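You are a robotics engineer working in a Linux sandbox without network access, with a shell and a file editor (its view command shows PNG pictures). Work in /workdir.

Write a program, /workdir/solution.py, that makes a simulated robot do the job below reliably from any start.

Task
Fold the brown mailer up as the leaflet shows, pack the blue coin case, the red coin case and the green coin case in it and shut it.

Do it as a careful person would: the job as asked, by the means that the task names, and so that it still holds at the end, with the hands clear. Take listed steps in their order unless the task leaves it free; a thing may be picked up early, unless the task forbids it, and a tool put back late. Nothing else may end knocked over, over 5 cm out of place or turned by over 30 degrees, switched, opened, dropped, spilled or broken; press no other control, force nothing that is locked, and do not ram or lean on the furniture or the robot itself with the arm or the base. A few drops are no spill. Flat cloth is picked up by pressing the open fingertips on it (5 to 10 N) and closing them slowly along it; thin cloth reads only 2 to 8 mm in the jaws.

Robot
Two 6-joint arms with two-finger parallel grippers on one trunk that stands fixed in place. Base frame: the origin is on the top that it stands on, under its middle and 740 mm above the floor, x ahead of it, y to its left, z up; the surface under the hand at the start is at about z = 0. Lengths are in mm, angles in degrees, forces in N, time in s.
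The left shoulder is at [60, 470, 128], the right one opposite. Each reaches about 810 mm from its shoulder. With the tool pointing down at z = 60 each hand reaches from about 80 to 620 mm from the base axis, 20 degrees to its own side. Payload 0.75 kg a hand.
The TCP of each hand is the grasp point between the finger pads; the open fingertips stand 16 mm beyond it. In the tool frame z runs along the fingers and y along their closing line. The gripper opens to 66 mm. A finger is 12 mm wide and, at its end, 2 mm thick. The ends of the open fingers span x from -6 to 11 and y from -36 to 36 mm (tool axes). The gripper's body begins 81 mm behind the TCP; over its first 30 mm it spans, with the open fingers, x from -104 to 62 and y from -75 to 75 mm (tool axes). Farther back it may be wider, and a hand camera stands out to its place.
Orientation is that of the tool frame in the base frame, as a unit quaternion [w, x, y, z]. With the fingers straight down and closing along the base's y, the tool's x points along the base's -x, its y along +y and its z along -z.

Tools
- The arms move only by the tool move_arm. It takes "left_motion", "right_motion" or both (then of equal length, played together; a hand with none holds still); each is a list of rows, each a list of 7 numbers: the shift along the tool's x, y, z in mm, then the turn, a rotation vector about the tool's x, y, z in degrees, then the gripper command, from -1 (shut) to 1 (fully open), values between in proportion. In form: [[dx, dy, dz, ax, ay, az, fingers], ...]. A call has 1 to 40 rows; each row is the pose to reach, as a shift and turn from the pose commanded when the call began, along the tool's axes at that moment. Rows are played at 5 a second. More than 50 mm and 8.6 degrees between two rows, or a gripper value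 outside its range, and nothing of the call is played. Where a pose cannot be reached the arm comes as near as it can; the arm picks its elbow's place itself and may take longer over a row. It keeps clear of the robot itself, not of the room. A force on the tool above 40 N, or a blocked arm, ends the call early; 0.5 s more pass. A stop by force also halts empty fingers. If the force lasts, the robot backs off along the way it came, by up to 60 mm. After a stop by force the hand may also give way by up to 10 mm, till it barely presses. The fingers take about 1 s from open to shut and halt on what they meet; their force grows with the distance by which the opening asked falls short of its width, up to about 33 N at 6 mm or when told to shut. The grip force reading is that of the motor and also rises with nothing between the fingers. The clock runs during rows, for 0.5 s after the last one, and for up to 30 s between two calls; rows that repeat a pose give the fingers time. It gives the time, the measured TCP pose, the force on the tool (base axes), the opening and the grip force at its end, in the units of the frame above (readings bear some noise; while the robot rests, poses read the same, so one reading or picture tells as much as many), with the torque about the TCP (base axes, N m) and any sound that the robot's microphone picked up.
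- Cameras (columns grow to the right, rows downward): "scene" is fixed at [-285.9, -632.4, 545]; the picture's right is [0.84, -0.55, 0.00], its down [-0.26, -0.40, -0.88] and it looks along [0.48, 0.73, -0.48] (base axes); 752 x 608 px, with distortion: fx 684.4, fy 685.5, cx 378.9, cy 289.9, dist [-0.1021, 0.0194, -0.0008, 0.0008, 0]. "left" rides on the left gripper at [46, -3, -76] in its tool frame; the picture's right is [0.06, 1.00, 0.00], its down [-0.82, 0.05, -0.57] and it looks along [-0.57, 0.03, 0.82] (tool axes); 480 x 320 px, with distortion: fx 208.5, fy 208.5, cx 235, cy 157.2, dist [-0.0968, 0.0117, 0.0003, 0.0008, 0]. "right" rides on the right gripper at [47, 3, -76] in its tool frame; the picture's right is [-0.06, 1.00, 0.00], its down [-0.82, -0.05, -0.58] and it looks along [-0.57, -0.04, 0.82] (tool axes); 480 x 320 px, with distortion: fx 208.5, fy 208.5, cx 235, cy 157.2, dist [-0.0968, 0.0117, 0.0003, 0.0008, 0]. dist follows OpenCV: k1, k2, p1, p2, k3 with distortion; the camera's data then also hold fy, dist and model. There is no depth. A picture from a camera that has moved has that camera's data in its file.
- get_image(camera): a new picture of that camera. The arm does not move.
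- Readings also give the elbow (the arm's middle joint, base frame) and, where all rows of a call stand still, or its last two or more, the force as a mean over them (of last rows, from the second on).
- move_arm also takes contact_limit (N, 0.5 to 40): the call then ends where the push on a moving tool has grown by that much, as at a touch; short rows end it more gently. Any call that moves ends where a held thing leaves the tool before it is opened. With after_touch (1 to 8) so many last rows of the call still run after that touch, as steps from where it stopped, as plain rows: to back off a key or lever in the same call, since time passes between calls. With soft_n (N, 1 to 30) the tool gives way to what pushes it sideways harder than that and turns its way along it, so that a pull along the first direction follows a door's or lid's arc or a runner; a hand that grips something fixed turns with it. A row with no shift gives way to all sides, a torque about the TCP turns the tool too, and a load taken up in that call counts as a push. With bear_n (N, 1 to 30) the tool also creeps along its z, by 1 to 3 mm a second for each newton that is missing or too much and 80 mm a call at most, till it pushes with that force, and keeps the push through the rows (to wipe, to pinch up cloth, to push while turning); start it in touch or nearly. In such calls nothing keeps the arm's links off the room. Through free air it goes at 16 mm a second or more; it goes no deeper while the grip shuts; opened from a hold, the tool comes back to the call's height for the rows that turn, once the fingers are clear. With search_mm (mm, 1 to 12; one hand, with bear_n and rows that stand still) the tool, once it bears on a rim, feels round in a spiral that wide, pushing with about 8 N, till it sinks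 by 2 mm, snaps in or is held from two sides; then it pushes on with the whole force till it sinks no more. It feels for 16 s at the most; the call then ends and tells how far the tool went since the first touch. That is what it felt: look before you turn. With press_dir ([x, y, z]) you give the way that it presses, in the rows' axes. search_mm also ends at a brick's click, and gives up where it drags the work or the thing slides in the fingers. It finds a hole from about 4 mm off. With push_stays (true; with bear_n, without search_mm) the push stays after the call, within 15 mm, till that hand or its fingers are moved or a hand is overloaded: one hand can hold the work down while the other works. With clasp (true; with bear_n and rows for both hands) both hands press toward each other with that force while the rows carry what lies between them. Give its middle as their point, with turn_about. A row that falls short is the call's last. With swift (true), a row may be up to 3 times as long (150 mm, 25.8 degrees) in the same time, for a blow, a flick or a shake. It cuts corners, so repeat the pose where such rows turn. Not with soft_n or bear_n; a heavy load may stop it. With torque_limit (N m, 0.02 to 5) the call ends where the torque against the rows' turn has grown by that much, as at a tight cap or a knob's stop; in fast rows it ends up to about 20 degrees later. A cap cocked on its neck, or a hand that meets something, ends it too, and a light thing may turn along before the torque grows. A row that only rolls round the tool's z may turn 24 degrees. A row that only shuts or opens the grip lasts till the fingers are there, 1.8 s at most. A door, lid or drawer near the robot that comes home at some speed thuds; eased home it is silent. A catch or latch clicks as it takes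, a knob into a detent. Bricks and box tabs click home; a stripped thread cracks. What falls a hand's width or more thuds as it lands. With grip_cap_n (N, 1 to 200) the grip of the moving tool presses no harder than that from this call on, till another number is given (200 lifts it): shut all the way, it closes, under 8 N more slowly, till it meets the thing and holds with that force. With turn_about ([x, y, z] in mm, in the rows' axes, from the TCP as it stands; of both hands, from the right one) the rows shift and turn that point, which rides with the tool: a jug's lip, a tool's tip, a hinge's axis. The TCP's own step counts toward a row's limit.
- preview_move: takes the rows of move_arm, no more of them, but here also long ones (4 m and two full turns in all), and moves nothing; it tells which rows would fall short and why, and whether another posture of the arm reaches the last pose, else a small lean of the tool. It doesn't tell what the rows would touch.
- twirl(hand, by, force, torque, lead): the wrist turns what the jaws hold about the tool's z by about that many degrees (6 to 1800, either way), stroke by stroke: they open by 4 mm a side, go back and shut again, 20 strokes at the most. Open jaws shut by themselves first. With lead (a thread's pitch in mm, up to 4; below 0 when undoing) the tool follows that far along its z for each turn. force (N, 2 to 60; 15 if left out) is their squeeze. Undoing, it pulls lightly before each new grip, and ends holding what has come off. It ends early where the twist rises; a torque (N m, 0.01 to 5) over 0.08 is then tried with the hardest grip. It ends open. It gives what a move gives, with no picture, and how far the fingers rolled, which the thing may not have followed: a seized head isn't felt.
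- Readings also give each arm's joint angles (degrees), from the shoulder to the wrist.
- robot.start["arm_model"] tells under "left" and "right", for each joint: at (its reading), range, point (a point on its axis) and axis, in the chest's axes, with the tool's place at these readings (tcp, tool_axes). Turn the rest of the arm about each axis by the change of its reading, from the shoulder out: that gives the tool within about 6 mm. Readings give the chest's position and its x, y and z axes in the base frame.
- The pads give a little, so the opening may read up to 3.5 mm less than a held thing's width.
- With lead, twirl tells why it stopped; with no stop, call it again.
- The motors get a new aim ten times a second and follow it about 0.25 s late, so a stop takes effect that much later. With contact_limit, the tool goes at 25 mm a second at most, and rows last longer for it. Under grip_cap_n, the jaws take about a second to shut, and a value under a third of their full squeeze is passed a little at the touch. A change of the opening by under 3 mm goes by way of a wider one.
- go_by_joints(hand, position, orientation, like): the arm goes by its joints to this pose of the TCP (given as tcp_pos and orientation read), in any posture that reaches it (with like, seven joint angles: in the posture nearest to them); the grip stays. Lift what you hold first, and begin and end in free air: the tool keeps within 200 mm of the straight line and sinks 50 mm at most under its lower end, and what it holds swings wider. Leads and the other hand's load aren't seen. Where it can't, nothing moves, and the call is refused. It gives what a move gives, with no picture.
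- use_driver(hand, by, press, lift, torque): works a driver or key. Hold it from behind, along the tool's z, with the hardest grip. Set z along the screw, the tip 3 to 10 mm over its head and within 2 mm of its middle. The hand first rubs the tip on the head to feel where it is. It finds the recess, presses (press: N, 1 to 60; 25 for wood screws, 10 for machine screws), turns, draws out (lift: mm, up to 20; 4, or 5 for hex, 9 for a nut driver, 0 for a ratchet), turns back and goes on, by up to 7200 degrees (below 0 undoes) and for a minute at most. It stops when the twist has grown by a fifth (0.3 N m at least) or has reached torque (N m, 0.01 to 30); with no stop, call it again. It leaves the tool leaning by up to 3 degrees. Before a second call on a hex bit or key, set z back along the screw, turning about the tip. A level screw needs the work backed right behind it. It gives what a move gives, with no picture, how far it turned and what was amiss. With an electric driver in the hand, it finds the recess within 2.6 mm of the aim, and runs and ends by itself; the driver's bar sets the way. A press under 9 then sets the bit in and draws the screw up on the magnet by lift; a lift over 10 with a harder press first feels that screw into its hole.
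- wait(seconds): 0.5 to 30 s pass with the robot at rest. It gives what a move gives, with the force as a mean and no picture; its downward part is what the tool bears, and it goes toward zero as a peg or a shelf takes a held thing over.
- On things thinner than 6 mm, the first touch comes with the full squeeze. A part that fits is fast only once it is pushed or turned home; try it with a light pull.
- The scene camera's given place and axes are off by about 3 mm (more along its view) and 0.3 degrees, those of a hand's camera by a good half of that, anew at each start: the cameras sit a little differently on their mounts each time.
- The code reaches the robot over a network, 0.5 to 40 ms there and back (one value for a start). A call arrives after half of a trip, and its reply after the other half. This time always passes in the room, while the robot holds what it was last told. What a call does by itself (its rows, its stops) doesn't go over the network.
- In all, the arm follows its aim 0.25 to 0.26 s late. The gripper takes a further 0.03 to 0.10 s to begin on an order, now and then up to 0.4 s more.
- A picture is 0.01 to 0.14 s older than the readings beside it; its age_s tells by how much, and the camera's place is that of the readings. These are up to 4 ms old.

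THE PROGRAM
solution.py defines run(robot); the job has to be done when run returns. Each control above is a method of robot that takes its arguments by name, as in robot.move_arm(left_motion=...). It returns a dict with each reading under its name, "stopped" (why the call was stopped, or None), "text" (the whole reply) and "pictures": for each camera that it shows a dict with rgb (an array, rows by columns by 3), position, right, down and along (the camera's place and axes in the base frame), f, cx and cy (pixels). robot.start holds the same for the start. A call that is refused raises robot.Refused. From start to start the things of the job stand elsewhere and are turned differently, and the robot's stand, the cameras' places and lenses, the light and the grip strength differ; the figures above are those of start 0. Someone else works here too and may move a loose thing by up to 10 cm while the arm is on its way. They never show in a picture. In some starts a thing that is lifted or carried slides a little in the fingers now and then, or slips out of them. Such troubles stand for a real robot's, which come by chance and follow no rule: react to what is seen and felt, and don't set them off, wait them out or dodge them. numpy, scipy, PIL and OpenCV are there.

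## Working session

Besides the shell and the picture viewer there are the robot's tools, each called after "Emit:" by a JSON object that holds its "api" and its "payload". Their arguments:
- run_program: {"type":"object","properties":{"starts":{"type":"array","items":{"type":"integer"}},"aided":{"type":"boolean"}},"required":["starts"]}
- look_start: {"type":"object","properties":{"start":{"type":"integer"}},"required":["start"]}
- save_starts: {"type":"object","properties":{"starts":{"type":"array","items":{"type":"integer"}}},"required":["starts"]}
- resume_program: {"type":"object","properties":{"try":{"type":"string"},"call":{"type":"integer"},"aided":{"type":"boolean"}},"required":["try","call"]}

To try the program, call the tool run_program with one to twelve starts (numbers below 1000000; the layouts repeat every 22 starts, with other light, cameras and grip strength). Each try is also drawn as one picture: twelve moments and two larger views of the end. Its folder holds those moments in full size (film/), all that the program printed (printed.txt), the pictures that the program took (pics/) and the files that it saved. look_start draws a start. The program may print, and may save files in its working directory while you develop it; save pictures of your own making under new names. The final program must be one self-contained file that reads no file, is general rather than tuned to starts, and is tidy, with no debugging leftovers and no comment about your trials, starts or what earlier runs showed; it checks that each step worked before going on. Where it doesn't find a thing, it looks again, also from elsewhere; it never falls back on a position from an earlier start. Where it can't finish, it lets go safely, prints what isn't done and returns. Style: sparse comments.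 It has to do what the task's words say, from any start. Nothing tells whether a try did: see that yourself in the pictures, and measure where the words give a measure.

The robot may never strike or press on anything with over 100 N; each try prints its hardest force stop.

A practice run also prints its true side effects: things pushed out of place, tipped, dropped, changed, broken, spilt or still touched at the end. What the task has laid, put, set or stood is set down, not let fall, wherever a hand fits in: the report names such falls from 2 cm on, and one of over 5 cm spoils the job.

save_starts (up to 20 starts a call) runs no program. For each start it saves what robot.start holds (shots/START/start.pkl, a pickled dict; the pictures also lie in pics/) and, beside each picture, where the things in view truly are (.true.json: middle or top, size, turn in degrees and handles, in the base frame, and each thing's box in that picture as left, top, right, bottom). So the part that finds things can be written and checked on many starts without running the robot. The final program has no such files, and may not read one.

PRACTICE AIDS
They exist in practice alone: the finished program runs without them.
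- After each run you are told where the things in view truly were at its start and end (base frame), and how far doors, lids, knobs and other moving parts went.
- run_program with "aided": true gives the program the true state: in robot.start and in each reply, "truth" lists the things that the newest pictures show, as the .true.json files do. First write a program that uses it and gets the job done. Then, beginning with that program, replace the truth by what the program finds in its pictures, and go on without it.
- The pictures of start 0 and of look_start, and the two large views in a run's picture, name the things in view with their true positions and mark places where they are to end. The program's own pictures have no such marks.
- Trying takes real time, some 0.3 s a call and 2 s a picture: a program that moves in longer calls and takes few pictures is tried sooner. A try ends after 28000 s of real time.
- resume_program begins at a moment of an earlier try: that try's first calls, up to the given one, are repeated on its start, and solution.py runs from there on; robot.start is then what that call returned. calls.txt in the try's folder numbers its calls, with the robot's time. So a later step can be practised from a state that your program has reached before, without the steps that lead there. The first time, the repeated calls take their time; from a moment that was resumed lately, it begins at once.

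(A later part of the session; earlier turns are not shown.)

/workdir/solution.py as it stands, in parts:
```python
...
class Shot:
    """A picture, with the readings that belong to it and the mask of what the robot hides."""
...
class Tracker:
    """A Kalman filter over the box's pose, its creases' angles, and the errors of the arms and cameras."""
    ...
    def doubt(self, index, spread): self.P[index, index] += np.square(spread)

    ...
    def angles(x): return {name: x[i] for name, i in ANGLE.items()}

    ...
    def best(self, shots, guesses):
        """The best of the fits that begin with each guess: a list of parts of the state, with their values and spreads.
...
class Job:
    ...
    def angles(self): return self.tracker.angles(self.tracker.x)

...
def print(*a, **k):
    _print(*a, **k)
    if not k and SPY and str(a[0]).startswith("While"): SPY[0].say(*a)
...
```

```bash
cd /workdir; for s in 138 140 144 146 147 148 149 153 145 151 150 152; do echo "--- $s"; sed -n '/== shutting/,/== putting/p' runs/077_start$s/notes.txt | grep -E "lower_lid|k3|entered|lowered|pressed|home|TROUBLE|find_box|shut_lid" | sed -E 's/ (blue|red|green)\[[^]]*\]//g; s/ (Lbe|Lfe|Rbe|Rfe|Rinner|Linner|Router|Louter|Rtop|Ltop)=[-0-9!]+//g; s/ g[0-9.]+//g' | cut -c1-175; done
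```

```text
--- 138
[385] lower_lid<shut_lid [199 127 -17] d[1.5 2.1 0.2] | r miss[-1 1.1 7.3] F[2 6 -2] q=109/0.64 
[387] k3 [199 127 -17] back=85 lid=59 tuck=98 | l miss[-4.9 -0.7 1.3] F[-2 -1 7] | r miss[-0.9 1.1 8.6] F[3 6 -1]
[389] entered [199 127 -17] lid=74 tuck=109 | l miss[-4.5 -0.4 0.3] F[1 -6 2] | r miss[0.7 1.2 8.7] F[4 5 -2]
[391] lowered [199 127 -17] lid=81 tuck=92 | l miss[-0.4 0.8 0.2] F[4 -6 -0] | r miss[0.5 1.2 8.9] F[3 5 -2]
[393] pressed [199 127 -17] lid=92 tuck=86 | l miss[1.3 0.3 0.6] F[-3 3 2] | r miss[-1.2 1.2 9.3] F[1 4 -1]
[398] home [199 127 -17] lid=94 tuck=84 | l miss[-1.4 1.6 -1 ] F[1 -0 5] | r miss[-1.9 1.4 10.9] F[1 4 -1]
[405] check<shut_lid [202 126 -18] tuck=84!90 | r miss[1.5 1.6 5.6] F[1 3 -3] q=88/0.62  13 5 4
--- 140
[365] lower_lid<shut_lid [199 126 -18] d[-1.4 0.8 0.1] | r miss[0.3 0.7 6.4] F[3 4 -1] q=124/0.68 
[367] k3 [199 126 -18] d[-2.4 2.8 0.1] lid=58 tuck=99 | l miss[-3.9 -1.3 1.6] F[-4 1 6] | r miss[0.9 0.5 7.2] F[3 4 -2]
[369] entered [199 126 -18] d[-4.4 4.8 1.1] lid=72 tuck=108 | l miss[-4.1 -1.9 1.4] F[1 -6 2] | r miss[3.1 0.6 7.3] F[0 -6 -2]
[371] lowered [199 126 -18] d[-4.4 4.8 1.1] lid=78 tuck=94 | l miss[0.7 -0.5 1.6] F[4 -6 1] | r miss[3 0.7 7.5] F[3 6 -1]
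[373] pressed [199 126 -18] d[-1.4 3.8 1.1] lid=91 tuck=87 | l miss[2.4 -0.4 0.4] F[-2 4 2] | r miss[0.4 0.7 7.7] F[3 5 -1]
[378] home [199 126 -18] d[-1.4 3.8 1.1] lid=93 | l miss[-0.2 1.6 -0.9] F[2 0 5] | r miss[-0.5 1.2 9.6] F[1 0 -1]
[385] check<shut_lid [199 123 -18] d[-0.7 0.5 0.9] Lwing=98!95 tuck=85!90 | r miss[0.4 1.5 4.6] F[0 3 -3] q=90/0.70  19 9 15
--- 144
[404] lower_lid<shut_lid [201 127 -19] d[4.5 2.5 0.3] | r miss[0.6 0.1 7.9] F[1 4 -2] q=117/0.61 
[406] k3 [201 127 -19] back=87 lid=57 tuck=98 | l miss[-3 -1.1 2.1] F[-3 -1 7] | r miss[0.9 0.5 8.5] F[3 2 -1]
[408] entered [201 127 -19] lid=72 tuck=107 | l miss[-3.6 -1.3 1.2] F[1 -5 3] | r miss[2.7 0.5 8.8] F[3 4 -2]
[410] lowered [201 127 -19] lid=77 tuck=96 | l miss[1.5 -0.1 2.3] F[5 -7 2] | r miss[1.8 0.5 9.1] F[2 2 -1]
TROUBLE Stuck('injected at lowered') shut_lid:1662 lower_lid:1635 dev_note:1789
[423] find_box [204 123 -20] back=87!84 front=88!92 lid=77!94 tuck=96!84 q=118/0.66  19 16 10 -0 0 8 6 8 9 4 14 14 1 -3 15 8 9 4 1 -9
[426] shut_lid [203 124 -19] d[4.5 3.2 0.7] back=87!84 front=88!91 lid=77!80 tuck=96!91 | r miss[0 2.3 4.4] F[-1 -1 -1] q=78/0.62  10 5 2 9
[430] home [203 124 -19] d[4.5 3.2 0.7] lid=92 tuck=86 | l miss[-1 1.2 -0.6] F[2 0 5] | r miss[-0 2.4 4.4] F[-0 -1 0]
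[436] check<shut_lid [205 121 -19] front=88!91 tuck=85!90 | r miss[-0 2.5 4.3] F[-1 0 -0] q=92/0.65  15 3 4
--- 146
[357] lower_lid<shut_lid [204 128 -18] d[-3.4 1.6 0.4] | r miss[-0 -0.6 5.3] F[3 8 -1] q=112/0.68 
[359] k3 [204 128 -18] back=86 lid=59 tuck=96 | l miss[-4.2 -1.5 -1 ] F[-3 0 7] | r miss[1.4 -0.9 6.2] F[3 6 -1]
[361] entered [204 128 -18] lid=72 tuck=102 | l miss[-4.4 -2.1 1.2] F[1 -6 2] | r miss[3.8 -0.5 6.6] F[5 5 -2]
[363] lowered [204 128 -18] lid=76 tuck=94 | l miss[1.2 0.4 3.1] F[5 -5 2] | r miss[2.3 -0.4 6.6] F[3 5 -2]
TROUBLE Stuck('injected at lowered') shut_lid:1662 lower_lid:1635 dev_note:1789
[376] find_box [209 122 -19] d[-1.1 -1.2 0.2] q=98/0.75  23 14 15 16 14 10 10 6 -3 10 14 17 11 -5 -4 8 12 8 10 6
[379] shut_lid [208 122 -18] d[-1.9 -1.1 0.6] | r miss[0.6 2.2 4.2] F[-1 -0 -1] q=69/0.66  9 7 6 13
[383] home [208 122 -18] d[-1.9 -1.1 0.6] lid=93 tuck=86 | l miss[-0.8 0.5 -0.9] F[1 -2 5] | r miss[0.5 2.3 4.2] F[-0 -1 -0]
[389] check<shut_lid [209 122 -18] d[-1.2 -1.3 0.6] tuck=85!90 | r miss[0.4 2.4 4.1] F[1 -0 0] q=92/0.66  15 8 9
--- 147
[360] lower_lid<shut_lid [204 125 -18] d[4.7 -3.4 0.2] | r miss[0 -1.8 6.5] F[3 7 -2] q=130/0.65 
[362] k3 [204 125 -18] d[3.7 -1.4 0.2] lid=57 tuck=104 | l miss[-3.2 -0.2 0.5] F[-2 -2 7] | r miss[0.4 -1.8 7.4] F[3 5 -2]
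[364] entered [204 125 -18] d[2.7 -0.4 0.2] lid=71 tuck=113 | l miss[-3.6 -1.5 1.8] F[0 -6 3] | r miss[2.2 -1.8 7.7] F[4 4 -1]
[366] lowered [204 125 -18] d[2.7 -0.4 0.2] lid=78 tuck=94 | l miss[-1.4 -1.1 1.4] F[4 -7 1] | r miss[2.4 -1.6 8.1] F[1 -3 -2]
[368] pressed [204 125 -18] d[4.7 -1.4 0.2] lid=91 tuck=87 | l miss[1.4 0.7 -0.4] F[-3 5 2] | r miss[0.5 -1.3 8.9] F[-0 -1 -1]
[373] home [204 125 -18] d[5.7 -1.4 0.2] | l miss[-1.7 0.8 -0.1] F[2 -1 5] | r miss[-0.3 -0.9 10.5] F[2 4 -1]
[380] check<shut_lid [204 121 -18] d[5.6 -4.6 0.4] Lwing=98!95 tuck=86!90 | r miss[1.2 -0.8 6.4] F[1 4 -4] q=101/0.71  21 9 12
--- 148
[416] lower_lid<shut_lid [199 126 -17] d[5 -0.2 -0.8] | r miss[-1 0.3 8.1] F[2 4 -2] q=136/0.71 
[418] k3 [199 126 -17] d[3 2.8 -0.8] lid=60 tuck=100 | l miss[-4.7 -1.8 0.7] F[-4 -1 7] | r miss[1 0.6 8.9] F[3 3 -1]
[420] entered [199 126 -17] d[1 3.8 0.2] lid=75 tuck=108 | l miss[-4.9 -2.3 0.3] F[-0 -7 2] | r miss[3.3 0.6 9 ] F[4 3 -2]
[422] lowered [199 126 -17] d[1 2.8 0.2] lid=81 tuck=93 | l miss[0.3 -0.4 1.4] F[3 -6 1] | r miss[2.8 0.7 9.5] F[2 3 0]
TROUBLE Stuck('injected at lowered') shut_lid:1662 lower_lid:1635 dev_note:1789
[435] find_box [204 125 -18] d[6.7 1.6 -0.5] lid=81!95 tuck=93!91 q=98/0.68  19 16 14 19 0 5 -5 10 -1 -2 16 10 1 -10 -3 9 -2 -5 10 -3
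[438] shut_lid [203 122 -17] d[6.5 -1 -0.2] lid=81!92 tuck=93!90 | r miss[0.4 2.6 4.1] F[0 -1 -0] q=97/0.63  16 11 10 19
[442] home [203 122 -17] d[6.5 -1 -0.2] lid=94 tuck=85 | l miss[0.4 1.6 -0.6] F[2 0 4] | r miss[0.3 2.6 4.2] F[-0 -1 0]
[448] check<shut_lid [203 122 -17] d[6.4 -1.4 -0 ] tuck=84!90 | r miss[0.3 2.6 4.2] F[1 0 -0] q=97/0.66  17 9 11
--- 149
[391] lower_lid<shut_lid [201 124 -17] d[0.6 0.2 -0.3] | r miss[0.3 0.2 5.2] F[3 6 -1] q=128/0.72 
[393] k3 [201 124 -17] lid=60 tuck=98 | l miss[-4.3 -1.4 2.4] F[-3 -2 8] | r miss[2 0.2 6.3] F[3 6 -0]
[395] entered [201 124 -17] lid=75 tuck=109 | l miss[-4.5 -1.8 1.5] F[0 -7 2] | r miss[4 -0 6.4] F[5 5 -2]
[397] lowered [201 124 -17] lid=81 tuck=93 | l miss[0.1 -0.9 1.3] F[3 -8 1] | r miss[3.9 0.1 6.6] F[4 4 -1]
[399] pressed [201 124 -17] lid=94 tuck=85 | l miss[1.7 -0.4 -0.1] F[-3 4 1] | r miss[0.4 0.5 7.1] F[2 3 -1]
[404] home [201 124 -17] | l miss[-0.5 0.7 -0.5] F[2 -0 6] | r miss[0.1 0.6 8.6] F[1 4 -2]
[411] check<shut_lid [202 121 -17] Lwing=98!95 Rwing=98!95 tuck=84!90 | r miss[0.7 2.2 4.3] F[1 5 -3] q=94/0.73  21 10 14
--- 153
[360] lower_lid<shut_lid [205 126 -19] d[-5.2 -0.7 -0.7] Lwing=96!92 | r miss[-0.1 0.5 4.5] F[2 4 -1] q=125/0.66 
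[362] k3 [205 126 -19] back=85 lid=59 tuck=98 | l miss[-4.4 -0.2 2.9] F[-2 -0 6] | r miss[0.6 0.8 5.9] F[2 4 -1]
[364] entered [205 126 -19] lid=74 tuck=107 | l miss[-4 -1.6 0.9] F[1 -6 2] | r miss[3.5 0.6 6.1] F[4 3 -1]
[366] lowered [205 126 -19] lid=78 tuck=94 | l miss[-0.2 -0.5 2.7] F[4 -6 2] | r miss[2.7 0.8 6.2] F[2 4 -2]
[368] pressed [205 126 -19] lid=94 tuck=85 | l miss[1.4 0.2 -0.8] F[-3 5 1] | r miss[-0.4 0.8 6.8] F[1 3 -2]
[373] home [205 126 -19] | l miss[0.3 1.6 -1.6] F[3 -1 4] | r miss[-1.1 1.1 8.3] F[2 4 -2]
[380] check<shut_lid [205 123 -18] tuck=84!90 q=88/0.70  17 7 9
--- 145
[369] lower_lid<shut_lid [202 124 -18] d[-4.4 2 0.1] | r miss[-0.3 -0.8 7.8] F[1 6 -1] q=121/0.68 
[371] k3 [202 124 -18] d[-6.4 3 0.1] back=87 lid=50 tuck=104 | l miss[-2.1 -0.9 3.4] F[-2 2 8] | r miss[-0.1 -0.7 8.9] F[2 5 -1]
[373] entered [202 124 -18] d[-7.4 4 0.1] lid=64 tuck=115 | l miss[-1.8 -2.1 3.3] F[2 -4 5] | r miss[0.4 -0.6 9.1] F[3 4 -1]
TROUBLE Stuck('injected at entered') shut_lid:1662 lower_lid:1632 dev_note:1789
[386] find_box [212 119 -17] d[-5.6 2.7 0.5] back=87!84 lid=36!39 tuck=66 | r miss[0.4 1.6 4.2] F[-1 -3 -1] q=85/0.74  8 5 7 8 -0 13 9 8 6 7 20 17 1 18 4 12 4 9 4 -2
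[389] shut_lid [215 118 -17] d[-2.9 1.8 0.6] lid=36!92 tuck=66!90 | r miss[0.3 2.1 4.5] F[-0 -1 -1] q=77/0.65  14 5 16 11
[393] home [215 118 -17] d[-29.9 54.8 4.6] lid=59 tuck=84 | l miss[-1.2 1.3 -0.1] F[0 -2 5] | r miss[0.1 2.2 4.5] F[0 -0 0]
[401] check<shut_lid [252 61 -25] d[-3.8 2.2 0.4] lid=32 tuck=66 | r miss[-0.2 2.2 4.2] F[1 -1 -0] q=262/0.60  -15 31 -17 -1 -22 -4 29 -17 -24 27 27 30 23 -7 1 -26 -17 19 -17 
TROUBLE Stuck('the mailer has shifted') shut_lid:1668 check:869 look:831
[414] find_box [252 62 -24] d[-3.7 2.6 0.5] tuck=66!63 q=83/0.73  0 4 -1 -1 -2 8 3 10 2 6 5 16 1 5 17 18 17 7 17 6
[417] shut_lid [253 61 -24] d[-3.1 1.9 0.9] lid=32!97 tuck=66!90 q=75/0.60  11 9 7 9
[421] home [253 61 -24] d[-20.1 59.9 4.9] lid=64 tuck=84 | l miss[-0.3 1.2 -1.6] F[1 -0 5] | r miss[0.5 0.4 0.6] F[0 1 -0]
[429] check<shut_lid [275 -2 -30] d[-4.1 1.3 -0.1] lid=34 tuck=66 q=283/0.62  28 -25 -22 -19 -11 -17 -16 -21 21 -23 28 24 -8 27 -17 -30 -40 -28 -31 -29 16 -27 -32 -37 -19 -17 
TROUBLE Stuck('the mailer has shifted') shut_lid:1668 check:869 look:831
[442] find_box [274 -1 -30] d[-4.7 2 -0.3] q=103/0.71  -2 4 16 -2 -2 5 -2 16 13 4 12 18 25 -6 0 23 23 -4 19 1
[445] shut_lid [275 -1 -30] d[-3.9 1.7 -0 ] lid=34!96 tuck=66!90 q=64/0.48  5 2 4 5
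[449] home [275 -1 -30] d[-14.9 59.7 3 ] lid=63 tuck=84 | l miss[-2.8 0.4 -3 ] F[1 -1 4] | r miss[0.1 0.4 1.3] F[1 2 1]
[457] check<shut_lid [295 -63 -36] d[-4.7 0.5 0.6] lid=33 tuck=65 | r miss[0.3 1.1 4.9] F[1 -0 1] q=299/0.60  -23 -24 -22 -24 -27 -17 -25 -15 -12 -30 21 23 -7 13 3 -29 -25 -30
TROUBLE Stuck('the mailer has shifted') shut_lid:1668 check:869 look:831
--- 151
[363] lower_lid<shut_lid [202 127 -19] d[-6.7 3.3 0 ] | r miss[0.4 1.4 7.1] F[1 4 -1] q=120/0.65 
[365] k3 [202 127 -19] back=86 lid=49 tuck=104 | l miss[-2.4 -1.3 4.4] F[-2 -1 10] | r miss[0.1 1.6 8.2] F[3 4 -1]
[367] entered [202 127 -19] lid=65 tuck=116 | l miss[-1.8 -1.8 3.1] F[3 -6 4] | r miss[0.2 1.6 8.4] F[2 3 -1]
TROUBLE Stuck('injected at entered') shut_lid:1662 lower_lid:1632 dev_note:1789
[380] find_box [213 125 -19] d[-7 4.6 -0.1] lid=36 tuck=66 q=92/0.75  8 2 8 5 2 9 8 5 9 0 21 18 -1 4 2 11 6 8 4 11
[383] shut_lid [215 123 -19] d[-5.5 3.2 0.3] lid=36!95 tuck=66!90 q=91/0.61  14 11 11 16
[387] home [215 123 -19] d[-31.5 54.2 4.3] lid=62 tuck=85 | l miss[-0.8 0.5 -1.4] F[1 0 5] | r miss[0.1 2.3 3.6] F[-0 -1 -0]
[395] check<shut_lid [246 71 -25] d[-7.4 3 -0.7] lid=31 tuck=66 q=278/0.65  35 25 -13 -10 29 30 -10 28 -5 -2 -13 -18 -16 -11 -21 21 -10 -9 22 18 25 -16 20 -21 -16 -15 -13 -15 
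TROUBLE Stuck('the mailer has shifted') shut_lid:1668 check:869 look:831
[408] find_box [247 72 -25] d[-5.5 4.2 -0.8] front=87!91 tuck=66!63 q=95/0.75  11 7 10 5 -3 7 -1 6 9 4 5 22 -3 -5 -1 22 19 20 6 6
[411] shut_lid [247 73 -25] d[-6.4 4.6 -1.1] front=87!90 lid=31!92 tuck=66!90 q=81/0.53  8 8 7 11
[415] home [247 73 -25] d[-23.4 59.6 2.9] lid=63 tuck=85 | l miss[-1.8 0.8 -0.9] F[2 -0 5] | r miss[0.4 0.2 2 ] F[-0 1 -0]
[423] check<shut_lid [271 11 -30] d[-7.9 2.7 -0.3] lid=32 tuck=66 q=301/0.65  -13 28 -13 3 28 -10 -11 -15 -14 -20 -25 -23 -11 29 -11 -19 -21 -23 -21 -23 -10 29 -18 -20 -21 -27
TROUBLE Stuck('the mailer has shifted') shut_lid:1668 check:869 look:831
[436] find_box [268 15 -31] d[-10.6 6.7 -0.7] back=86!82 front=87!92 lid=32!36 q=99/0.68  -0 -5 10 -2 0 10 10 7 -3 -8 16 -0 18 -5 -1 16 17 -2 2 -1
[439] shut_lid [271 12 -31] d[-8.3 4.4 -0.7] back=86!84 front=87!91 lid=32!36 tuck=66!63 q=77/0.54  1 0 8 2
[443] take_side<hold_left_wall<back_the_box<lower_lid<shut_lid [270 12 -30] d[-9.4 4.2 -0.5] back=86!84 front=87!91 lid=32!36 tuck=66!63 q=76/0.65 
[447] take_side<hold_left_wall<back_the_box<lower_lid<shut_lid [269 11 -31] d[-9 5 -0.7] back=86!84 front=87!91 lid=32!36 tuck=66!63 q=31/0.48 
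[451] back_the_box<lower_lid<shut_lid [205 126 -20] d[-6.5 2.3 -0.1] front=87!90 lid=32!34 tuck=66!63 q=75/0.70 
[458] lower_lid<shut_lid [204 128 -20] d[-5.6 2.9 -0.1] front=87!90 tuck=66!63 q=123/0.72 
[460] k3 [204 128 -20] d[-8.6 3.9 -1.1] lid=57 tuck=103 | l miss[-3.7 -1.2 1.5] F[-2 -1 6] | r miss[-0.1 -0.6 3 ] F[4 12 -2]
[462] entered [204 128 -20] d[-10.6 5.9 -1.1] lid=72 tuck=113 | l miss[-3.1 -2.5 1.1] F[2 -6 2] | r miss[2.3 -0.4 3.4] F[5 10 -3]
[464] lowered [204 128 -20] d[-10.6 5.9 -1.1] back=88 lid=76 tuck=101 | l miss[1.5 -1.2 2.3] F[6 -7 2] | r miss[0.8 -0.7 3.7] F[2 8 -2]
[466] pressed [204 128 -20] d[-6.6 2.9 -1.1] lid=90 tuck=89 | l miss[1.4 0.2 0.1] F[-3 5 2] | r miss[-0.1 -0.5 4.2] F[2 8 -2]
[471] home [204 128 -20] d[-6.6 2.9 -1.1] | l miss[-1.5 1.6 -1.2] F[2 -0 5] | r miss[-1 -0.1 6.5] F[1 5 -2]
[478] check<shut_lid [204 128 -19] d[-6.9 2.6 -0.4] front=87!90 lid=92 tuck=88 | r miss[1.2 1.8 6.1] F[1 5 -3] q=93/0.75  23 11 13
--- 150
[380] lower_lid<shut_lid [202 127 -18] d[2.7 1.7 0.9] | r miss[-0.8 -0.7 6.6] F[3 6 -2] q=131/0.68 
[382] k3 [202 127 -18] back=90 lid=33 tuck=115 | l miss[3.7 -0.6 5.6] F[1 0 10] | r miss[-0.8 -0.5 7.5] F[2 4 -1]
[384] entered [202 127 -18] back=91 lid=39 tuck=120 | l miss[3.4 -0.4 7.8] F[5 -4 6] | r miss[-0.9 -0.4 7.8] F[1 4 -1]
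TROUBLE Stuck('the tuck has met the front wall') shut_lid:1662 lower_lid:1633
[397] find_box [193 129 -17] d[-0.2 3.2 1 ] back=91!88 front=87!92 lid=16!86 tuck=61!93 | r miss[-0.1 0.8 4.7] F[-0 -4 -2] q=83/0.56  6 4 6 -5 7 7 -2 -5 -1 -0 3 8 4 5 -1 7 8 -
[400] shut_lid [196 126 -17] d[2.6 0.1 1.4] Lwing=96!92 tuck=61!55 | r miss[-0 1.7 5.2] F[-0 -2 0] q=125/0.61  10 14 6 10
[404] back_the_box<lower_lid<shut_lid [195 128 -17] d[1.9 2.1 1 ] Lwing=96!92 tuck=61!54 q=86/0.74 
[408] lower_lid<shut_lid [195 128 -17] d[2.4 2.1 1.3] Lwing=96!92 tuck=61!58 q=159/0.67 
[410] k3 [195 128 -17] d[6.4 1.1 1.3] lid=28 tuck=118 | l miss[1.6 -0.1 4.3] F[2 -2 9] | r miss[-1.6 -0.8 2 ] F[4 11 -2]
[412] entered [195 128 -17] d[6.4 1.1 0.3] lid=36 tuck=120 | l miss[2.6 -0.6 6.6] F[5 -5 6] | r miss[-1.7 -0.7 2.4] F[4 11 -2]
[414] lowered [195 128 -17] d[17.4 -1.9 -0.7] tuck=114 | l miss[6.3 -1.3 9.1] F[7 -6 8] | r miss[-1.8 -0.9 2.8] F[4 10 -3]
TROUBLE Stuck('the tuck does not go in') shut_lid:1662 lower_lid:1636
[427] find_box [175 133 -15] d[4.9 -0.2 0.7] Lwing=96!93 lid=18 tuck=68!64 | r miss[0.6 1 4.8] F[-0 -3 -2] q=65/0.69  5 0 5 -2 4 10 11 -7 6 1 3 -0 2 0 8 12 10 1 12 7
[430] shut_lid [174 131 -15] d[3.5 -2 0.6] Lwing=96!92 lid=18!13 tuck=68!53 | r miss[0.4 2 5.7] F[-0 -0 -1] q=139/0.62  15 19 13 15
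[434] take_side<hold_left_wall<back_the_box<lower_lid<shut_lid [173 131 -16] d[3.2 -1.8 0.3] Lwing=96!92 lid=18!13 tuck=68!53 q=81/0.66 
[438] take_side<hold_left_wall<back_the_box<lower_lid<shut_lid [173 131 -16] d[2.2 -0.9 0.4] Lwing=96!91 lid=18!13 tuck=68!53 q=74/0.62 
[442] back_the_box<lower_lid<shut_lid [201 129 -21] d[2.8 3.2 0.4] Lwing=96!91 tuck=68!52 q=86/0.70 
[449] lower_lid<shut_lid [201 129 -20] d[3.4 2.6 0.9] Lwing=96!91 tuck=68!53 q=142/0.64 
[451] k3 [201 129 -20] d[2.4 2.6 0.9] lid=36 tuck=118 | l miss[1 -1.5 3 ] F[2 -2 7] | r miss[-1.6 0.2 4.9] F[2 7 -1]
[453] entered [201 129 -20] d[2.4 2.6 0.9] lid=42 tuck=122 | l miss[3.3 0.5 6.5] F[8 -4 6] | r miss[-1.6 0.3 5.4] F[2 6 -2]
[455] lowered [201 129 -20] d[11.4 0.6 -0.1] lid=47 tuck=119 | l miss[6.5 -0.5 8.6] F[6 -5 7] | r miss[-2 0.7 5.8] F[2 7 -2]
[457] pressed [201 129 -20] d[17.4 -0.4 -0.1] lid=38 tuck=123 | l miss[15.2 -2 18.9] F[1 7 22] | r miss[-2.2 0.8 6.3] F[3 6 -3]
[462] home [201 129 -20] d[99.4 -32.4 -0.1] tilt 70 lid=64 tuck=172 | l miss[1.7 0.6 2.9] F[4 -1 8] | r miss[-2.5 1 7.9] F[1 5 -2]
[471] check<shut_lid [153 149 -21] d[0.6 0.4 0.9] lid=31 tuck=104 | r miss[1.3 1.5 5.5] F[1 3 -3] q=240/0.68  -1 35 -7 -24 -9 -7 -14 -2 32 -12 -22 -13 -9 -9 -21 20 -18 21 -15 
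TROUBLE Stuck('the mailer has shifted') shut_lid:1668 check:869 look:831
[484] find_box [154 150 -21] d[1.7 1.1 1 ] tuck=104!101 q=110/0.70  9 9 -5 3 -0 10 6 -4 -2 -8 8 10 6 -2 -1 23 20 20 5 -2
[487] shut_lid [153 148 -21] d[1.3 -0.7 1.1] lid=31!89 tuck=104!90 q=102/0.63  16 15 15 15
[491] home [153 148 -21] d[-14.7 18.3 2.1] lid=42 tuck=115 | l miss[-1.9 1.3 -1.4] F[-1 -0 4] | r miss[-0.1 2 3.9] F[-0 -1 -1]
[497] check<shut_lid [156 137 -23] d[-16.5 8.1 1.6] lid=30!64 tuck=104!83 | r miss[-0.2 2.2 4 ] F[-0 0 0] q=97/0.48  -0 -2 1 2 -0 3
TROUBLE Stuck('the crease is not folded far enough') shut_lid:1668 check:870
--- 152
[374] lower_lid<shut_lid [198 125 -18] d[-0.4 2.5 0.3] Lwing=96!94 | r miss[-1.4 0.4 8.4] F[2 3 -2] q=113/0.66 
[376] k3 [198 125 -18] d[-1.4 2.5 0.3] back=91 lid=27 tuck=115 | l miss[4.7 -0.6 7.4] F[4 -2 12] | r miss[-1.9 0.7 9.4] F[1 3 -2]
[378] entered [198 125 -18] d[-1.4 2.5 0.3] lid=43 tuck=122 | l miss[1.7 -0.7 7.2] F[5 -4 7] | r miss[-2.1 0.7 9.6] F[1 2 -1]
TROUBLE Stuck('the tuck has met the front wall') shut_lid:1662 lower_lid:1633
[391] find_box [197 127 -17] d[3.7 1.2 0.9] back=91!79 front=88!83 Lwing=96!93 lid=18!39 tuck=58!41 q=108/0.62  8 6 4 5 -3 12 9 12 3 7 15 6 8 9 3 12 6 4 8 9
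[394] shut_lid [195 126 -17] d[1.6 0 0.9] back=91!79 Lwing=96!93 lid=18!99 tuck=58!90 q=94/0.58  9 8 11 10
[398] home [195 126 -17] d[-13.4 53 2.9] lid=40 tuck=109 | l miss[-1.3 0 -0.7] F[-0 -1 6] | r miss[-0.1 2.5 3.3] F[-0 -1 -1]
[406] check<shut_lid [218 76 -25] d[-0.7 2.1 0.3] lid=17!19 tuck=70!67 q=254/0.64  -12 30 -13 1 27 -11 -10 -14 -17 -15 27 -5 27 21 -18 22 33 -19 -14 -18 -23 -24 -20 -11 -30 27
TROUBLE Stuck('the mailer has shifted') shut_lid:1668 check:869 look:831
[419] find_box [220 75 -25] d[1.2 1.5 0.2] q=106/0.68  12 8 1 2 0 7 8 12 -3 1 8 4 -0 3 -1 22 20 11 16 1
[422] shut_lid [220 75 -25] d[1 1.1 0.5] tuck=70!54 q=110/0.58  9 15 10 10
[426] take_side<hold_left_wall<back_the_box<lower_lid<shut_lid [221 75 -24] d[2 1 0.5] tuck=70!54 q=81/0.63 
[430] take_side<hold_left_wall<back_the_box<lower_lid<shut_lid [221 75 -24] d[0.7 1 0.6] tuck=70!54 q=34/0.65 
[434] back_the_box<lower_lid<shut_lid [199 130 -20] d[-0 3.1 0.5] tuck=70!53 q=82/0.72 
[441] lower_lid<shut_lid [199 130 -20] d[-1.5 1.8 0.8] tuck=70!53 q=124/0.65 
[443] k3 [199 130 -20] d[-2.5 3.8 0.8] lid=41 tuck=114 | l miss[-1.6 -2 2.5] F[-2 -2 6] | r miss[-0.5 -0.5 3 ] F[3 8 -2]
[445] entered [199 130 -20] d[-3.5 3.8 0.8] lid=50 tuck=124 | l miss[0.5 -1.2 5.3] F[4 -5 4] | r miss[-0.4 -0.4 3.2] F[3 8 -2]
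[447] lowered [199 130 -20] d[2.5 0.8 -0.2] lid=58 tuck=121 | l miss[3.6 -0.1 6.5] F[6 -6 4] | r miss[-0.6 -0.3 3.5] F[3 7 -2]
[449] pressed [199 130 -20] d[7.5 -1.2 -0.2] lid=67 tuck=115 | l miss[4.4 -0.5 11.8] F[-7 9 16] | r miss[-0.8 -0.2 4 ] F[2 7 -3]
[454] home [199 130 -20] d[-6.5 2.8 0.8] lid=85 tuck=43 | l miss[0 0.4 3.8] F[1 2 13] | r miss[2 0.1 6.1] F[4 7 -2]
[461] check<shut_lid [200 129 -22] d[-0.3 0.6 0.4] lid=52 tuck=57 | r miss[0.1 1.5 4.8] F[0 4 -2] q=82/0.63  8 9 14
TROUBLE Stuck('the crease is not folded far enough') shut_lid:1668 check:870
[474] find_box [201 128 -21] d[0.8 0.4 0.5] q=66/0.75  -2 2 5 1 1 4 5 2 3 -3 7 12 -1 2 1 15 12 13 9 4
[477] shut_lid [200 128 -22] d[-0.1 0.1 0.4] q=90/0.70  7 11 19 12
[481] back_the_box<lower_lid<shut_lid [199 130 -22] d[-0.5 1.6 0 ] q=76/0.68 
[485] lower_lid<shut_lid [200 130 -22] d[-0.3 1.6 0 ] q=144/0.61 
[487] k3 [200 130 -22] d[-6.3 3.6 1 ] tilt 1 lid=61 tuck=101 | l miss[-5.4 -1.1 1.1] F[-4 1 6] | r miss[3.5 -0.2 1.6] F[7 12 -2]
[489] entered [200 130 -22] d[-9.3 4.6 1 ] lid=74 tuck=109 | l miss[-5.5 -2.2 0.4] F[0 -6 2] | r miss[7.6 -0.2 2.2] F[7 11 -2]
[491] lowered [200 130 -22] d[-6.3 3.6 1 ] lid=79 tuck=97 | l miss[-0.7 -0.8 0.2] F[4 -5 1] | r miss[3.9 -0.1 2.6] F[5 10 -2]
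[493] pressed [200 130 -22] d[-2.3 1.6 0 ] lid=89 tuck=90 | l miss[-0 -0 -0.1] F[-4 5 1] | r miss[-0.3 -0.1 3.5] F[3 9 -1]
[498] home [200 130 -22] d[-2.3 1.6 0 ] | l miss[-0.3 1.5 -1 ] F[0 -0 4] | r miss[-0.6 -0.1 5.4] F[3 7 -2]
[505] check<shut_lid [201 128 -22] d[-1 0.5 0.1] | r miss[-0.1 1.4 4.6] F[1 2 -3] q=90/0.73  21 11 12
```

```bash
cd /workdir; cat > t24.py <<'E'
import pickle,base64,sys,importlib.util,numpy as np
spec=importlib.util.spec_from_file_location('S','/workdir/runs/077_start145/solution.py'); S=importlib.util.module_from_spec(spec); spec.loader.exec_module(S)
def load(run):
    d=f'/workdir/runs/077_start{run}'; log=pickle.load(open(d+'/log.pkl','rb')); marks=pickle.load(open(d+'/marks.pkl','rb'))
    sn=pickle.loads(base64.b64decode(pickle.load(open(d+'/snap_shutting_the_lid.pkl','rb'))[2]))
    return log,marks,sn['tracker'][1]
def shot(log,n):
    name=log[n][1]['camera']; last=[r for k,_,r in log[:n] if k in('move_arm','wait','go_by_joints')][-1]
    return S.Shot(name,log[n][2]['pictures'][name],last)
cases={145:[(414,417,32),(442,445,34)],151:[(408,411,31),(436,439,32)],150:[(484,487,31)],152:[(419,422,17),(474,477,52)],144:[(423,426,77)],146:[(376,379,76)],148:[(435,438,81)]}
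A=S.ANGLE
G=[[(A['lid'],l,7),(A['tuck'],t,7),(A['back'],87,3)] for l,t in((15,62),(33,66),(50,62),(76,97),(92,88))]
for run in map(int,sys.argv[1:]):
    log,marks,P=load(run)
    for top,side,true in cases[run]:
        sc=max(n for n in range(top) if log[n][0]=='get_image' and log[n][1]['camera']=='scene')
        sh={'top':shot(log,top),'side':shot(log,side),'scene':shot(log,sc)}
        x=[m[2] for m in marks if m[0]==top][0]
        for combo in (['top'],['top','scene'],['side','scene'],['top','side'],['top','side','scene']):
            T=S.Tracker(); T.x,T.P=x.copy(),P.copy(); T.doubt(S.PLACE,[4,4,2])
            b=T.best([sh[c] for c in combo],G); a=T.angles(b[1])
            print(run,top,'true',true,'+'.join(combo).ljust(15),round(a['lid']),round(a['tuck']),[round(f[0]) for f in T.fits],len(b[3]),round(b[3].mean(),2),'' if abs(a['lid']-true)<9 else 'WRONG',flush=True)
E
(timeout 280 python3 t24.py 145 151 144 146 > /tmp/a.txt 2>&1 &) ; timeout 280 python3 t24.py 150 152 148 > /tmp/b.txt 2>&1; sleep 8; cat /tmp/a.txt /tmp/b.txt
```

```text
145 414 true 32 top             33 63 [15, 19, 16, 5, 6] 83 0.73 
145 414 true 32 top+scene       33 65 [28, 33, 29, 13, 17] 181 0.65 
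145 414 true 32 side+scene      32 66 [13, 29, 11, 15, 20] 193 0.6 
145 414 true 32 top+side        32 65 [31, 33, 11, 16, 15] 175 0.67 
145 414 true 32 top+side+scene  33 65 [44, 48, 42, 22, 28] 275 0.64 
145 442 true 34 top             34 64 [16, 24, 23, 18, 19] 103 0.73 
145 442 true 34 top+scene       34 66 [22, 40, 36, 29, 28] 212 0.66 
145 442 true 34 side+scene      35 64 [8, 26, 10, 13, 19] 191 0.58 
145 442 true 34 top+side        35 64 [14, 33, 31, 24, 19] 182 0.64 
145 442 true 34 top+side+scene  35 65 [24, 49, 45, 30, 30] 292 0.62 
151 408 true 31 top             31 63 [20, 23, 2, 11, 12] 93 0.77 
151 408 true 31 top+scene       31 66 [40, 43, 17, 22, 22] 200 0.71 
151 408 true 31 side+scene      33 64 [20, 33, 20, 18, 22] 200 0.63 
151 408 true 31 top+side        31 65 [31, 34, 9, 16, 17] 184 0.67 
151 408 true 31 top+side+scene  32 64 [52, 53, 22, 30, 29] 291 0.68 
151 436 true 32 top             35 66 [11, 19, 17, 12, 12] 92 0.71 
151 436 true 32 top+scene       32 65 [23, 37, 20, 21, 24] 192 0.67 
151 436 true 32 side+scene      33 65 [15, 28, 16, 14, 17] 179 0.62 
151 436 true 32 top+side        37 65 [10, 22, 22, 12, 13] 173 0.58 
151 436 true 32 top+side+scene  33 65 [40, 43, 20, 24, 25] 264 0.64 
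144 423 true 77 top             92 86 [13, 14, 6, 15, 18] 109 0.66 WRONG
144 423 true 77 top+scene       79 97 [14, 7, 8, 22, 18] 137 0.65 
144 423 true 77 side+scene      80 90 [3, 6, 3, 16, 17] 113 0.64 
144 423 true 77 top+side        79 90 [11, 13, 11, 25, 26] 168 0.65 
144 423 true 77 top+side+scene  79 90 [13, 14, 14, 32, 33] 203 0.66 
146 376 true 76 top             76 95 [17, 16, 11, 22, 21] 95 0.75 
146 376 true 76 top+scene       75 95 [23, 24, 17, 31, 26] 155 0.69 
146 376 true 76 side+scene      77 93 [12, 13, 10, 22, 14] 135 0.63 
146 376 true 76 top+side        76 93 [20, 17, 14, 33, 32] 170 0.69 
146 376 true 76 top+side+scene  76 94 [22, 22, 22, 42, 34] 230 0.67 
150 484 true 31 top             24 64 [13, 13, 5, 8, 11] 110 0.59 
150 484 true 31 top+scene       32 77 [13, 24, 12, 10, 15] 159 0.62 
150 484 true 31 side+scene      32 67 [23, 30, 22, 22, 23] 212 0.6 
150 484 true 31 top+side        23 59 [28, 26, 17, 23, 21] 239 0.57 
150 484 true 31 top+side+scene  32 77 [31, 46, 25, 24, 28] 297 0.63 
152 419 true 17 top             20 66 [20, 20, 6, 9, 9] 106 0.68 
152 419 true 17 top+scene       19 67 [35, 34, 9, 24, 29] 190 0.68 
152 419 true 17 side+scene      21 68 [36, 33, 20, 21, 25] 188 0.68 
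152 419 true 17 top+side        20 67 [38, 37, 16, 18, 20] 208 0.66 
152 419 true 17 top+side+scene  20 68 [55, 54, 15, 30, 35] 293 0.68 
152 474 true 52 top             53 57 [3, -3, 13, 1, 2] 66 0.71 
152 474 true 52 top+scene       53 55 [9, 9, 29, 6, 5] 140 0.73 
152 474 true 52 side+scene      53 54 [20, 14, 29, 15, 11] 161 0.68 
152 474 true 52 top+side        53 55 [12, 7, 30, 13, 7] 159 0.68 
152 474 true 52 top+side+scene  53 55 [20, 18, 45, 17, 12] 231 0.7 
148 435 true 81 top             80 98 [10, 12, 10, 19, 18] 107 0.68 
148 435 true 81 top+scene       90 92 [19, 15, 19, 22, 27] 193 0.61 WRONG
148 435 true 81 side+scene      81 97 [16, 13, 19, 26, 25] 167 0.63 
148 435 true 81 top+side        82 97 [16, 26, 20, 44, 32] 204 0.72 
148 435 true 81 top+side+scene  82 97 [30, 29, 27, 46, 34] 274 0.66 
```

```bash
cd /workdir; grep -B6 -A4 "TROUBLE Stuck('stopped" runs/077_start148/notes.txt | cut -c1-230; grep -h "touch right" runs/077_start138/notes.txt
```

```text
[16]   tray [ 166. -234.   20.] ([166.0, -235.0, 6.0], 21.0) 0.49
== freeing_it_of_the_cloth 17 29.9 49
[19] free_of_cloth [132 184 -9] d[3.1 1.5 -0.4] q=200/0.68 
      touch left 4.0 0.5 [ 1.1 -2.   7.8]
      touch right 3.5 0.5 [0.3 4.2 8. ]
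   # 31 stopped in row 2 (right hand): the force on the tool passed its limit at 40 N (the readings are from after the stop); the commanded pose is now the measured one
TROUBLE Stuck('stopped in row 2 (right hand): the force on the tool passed its limit at 40 N (the readings are from after the stop); the commanded pose is now the measured one') free_of_cloth:1004 draw_blank_out:1022 follow:680 pl
[34] trouble [132 184 -9] d[46.1 2.5 -2.4] | l miss[-1.3 0.7 -2.9] F[3 -1 4] g65.7 | r miss[0 0 0] F[0 0 0] g0.0
[44] find_box [90 184 -7] d[2.3 1.7 -0.3] | r miss[-1.4 -1.8 7.2] F[1 0 1] g63.9 q=185/0.68  32 -5 -2 -4 -11
[47] free_of_cloth [91 184 -8] d[3.2 2 -0.5] | r miss[-1.6 -1.8 6.9] F[0 0 0] g63.9 q=196/0.65 
      touch left 2.7 0.5 [-0.5 -0.1  7.9]
      touch right 6.9 -8.5 [ 2.2  2.1 14.7]
      touch right 1.1 -4.0 [ 1.1 -1.   8.1]
```

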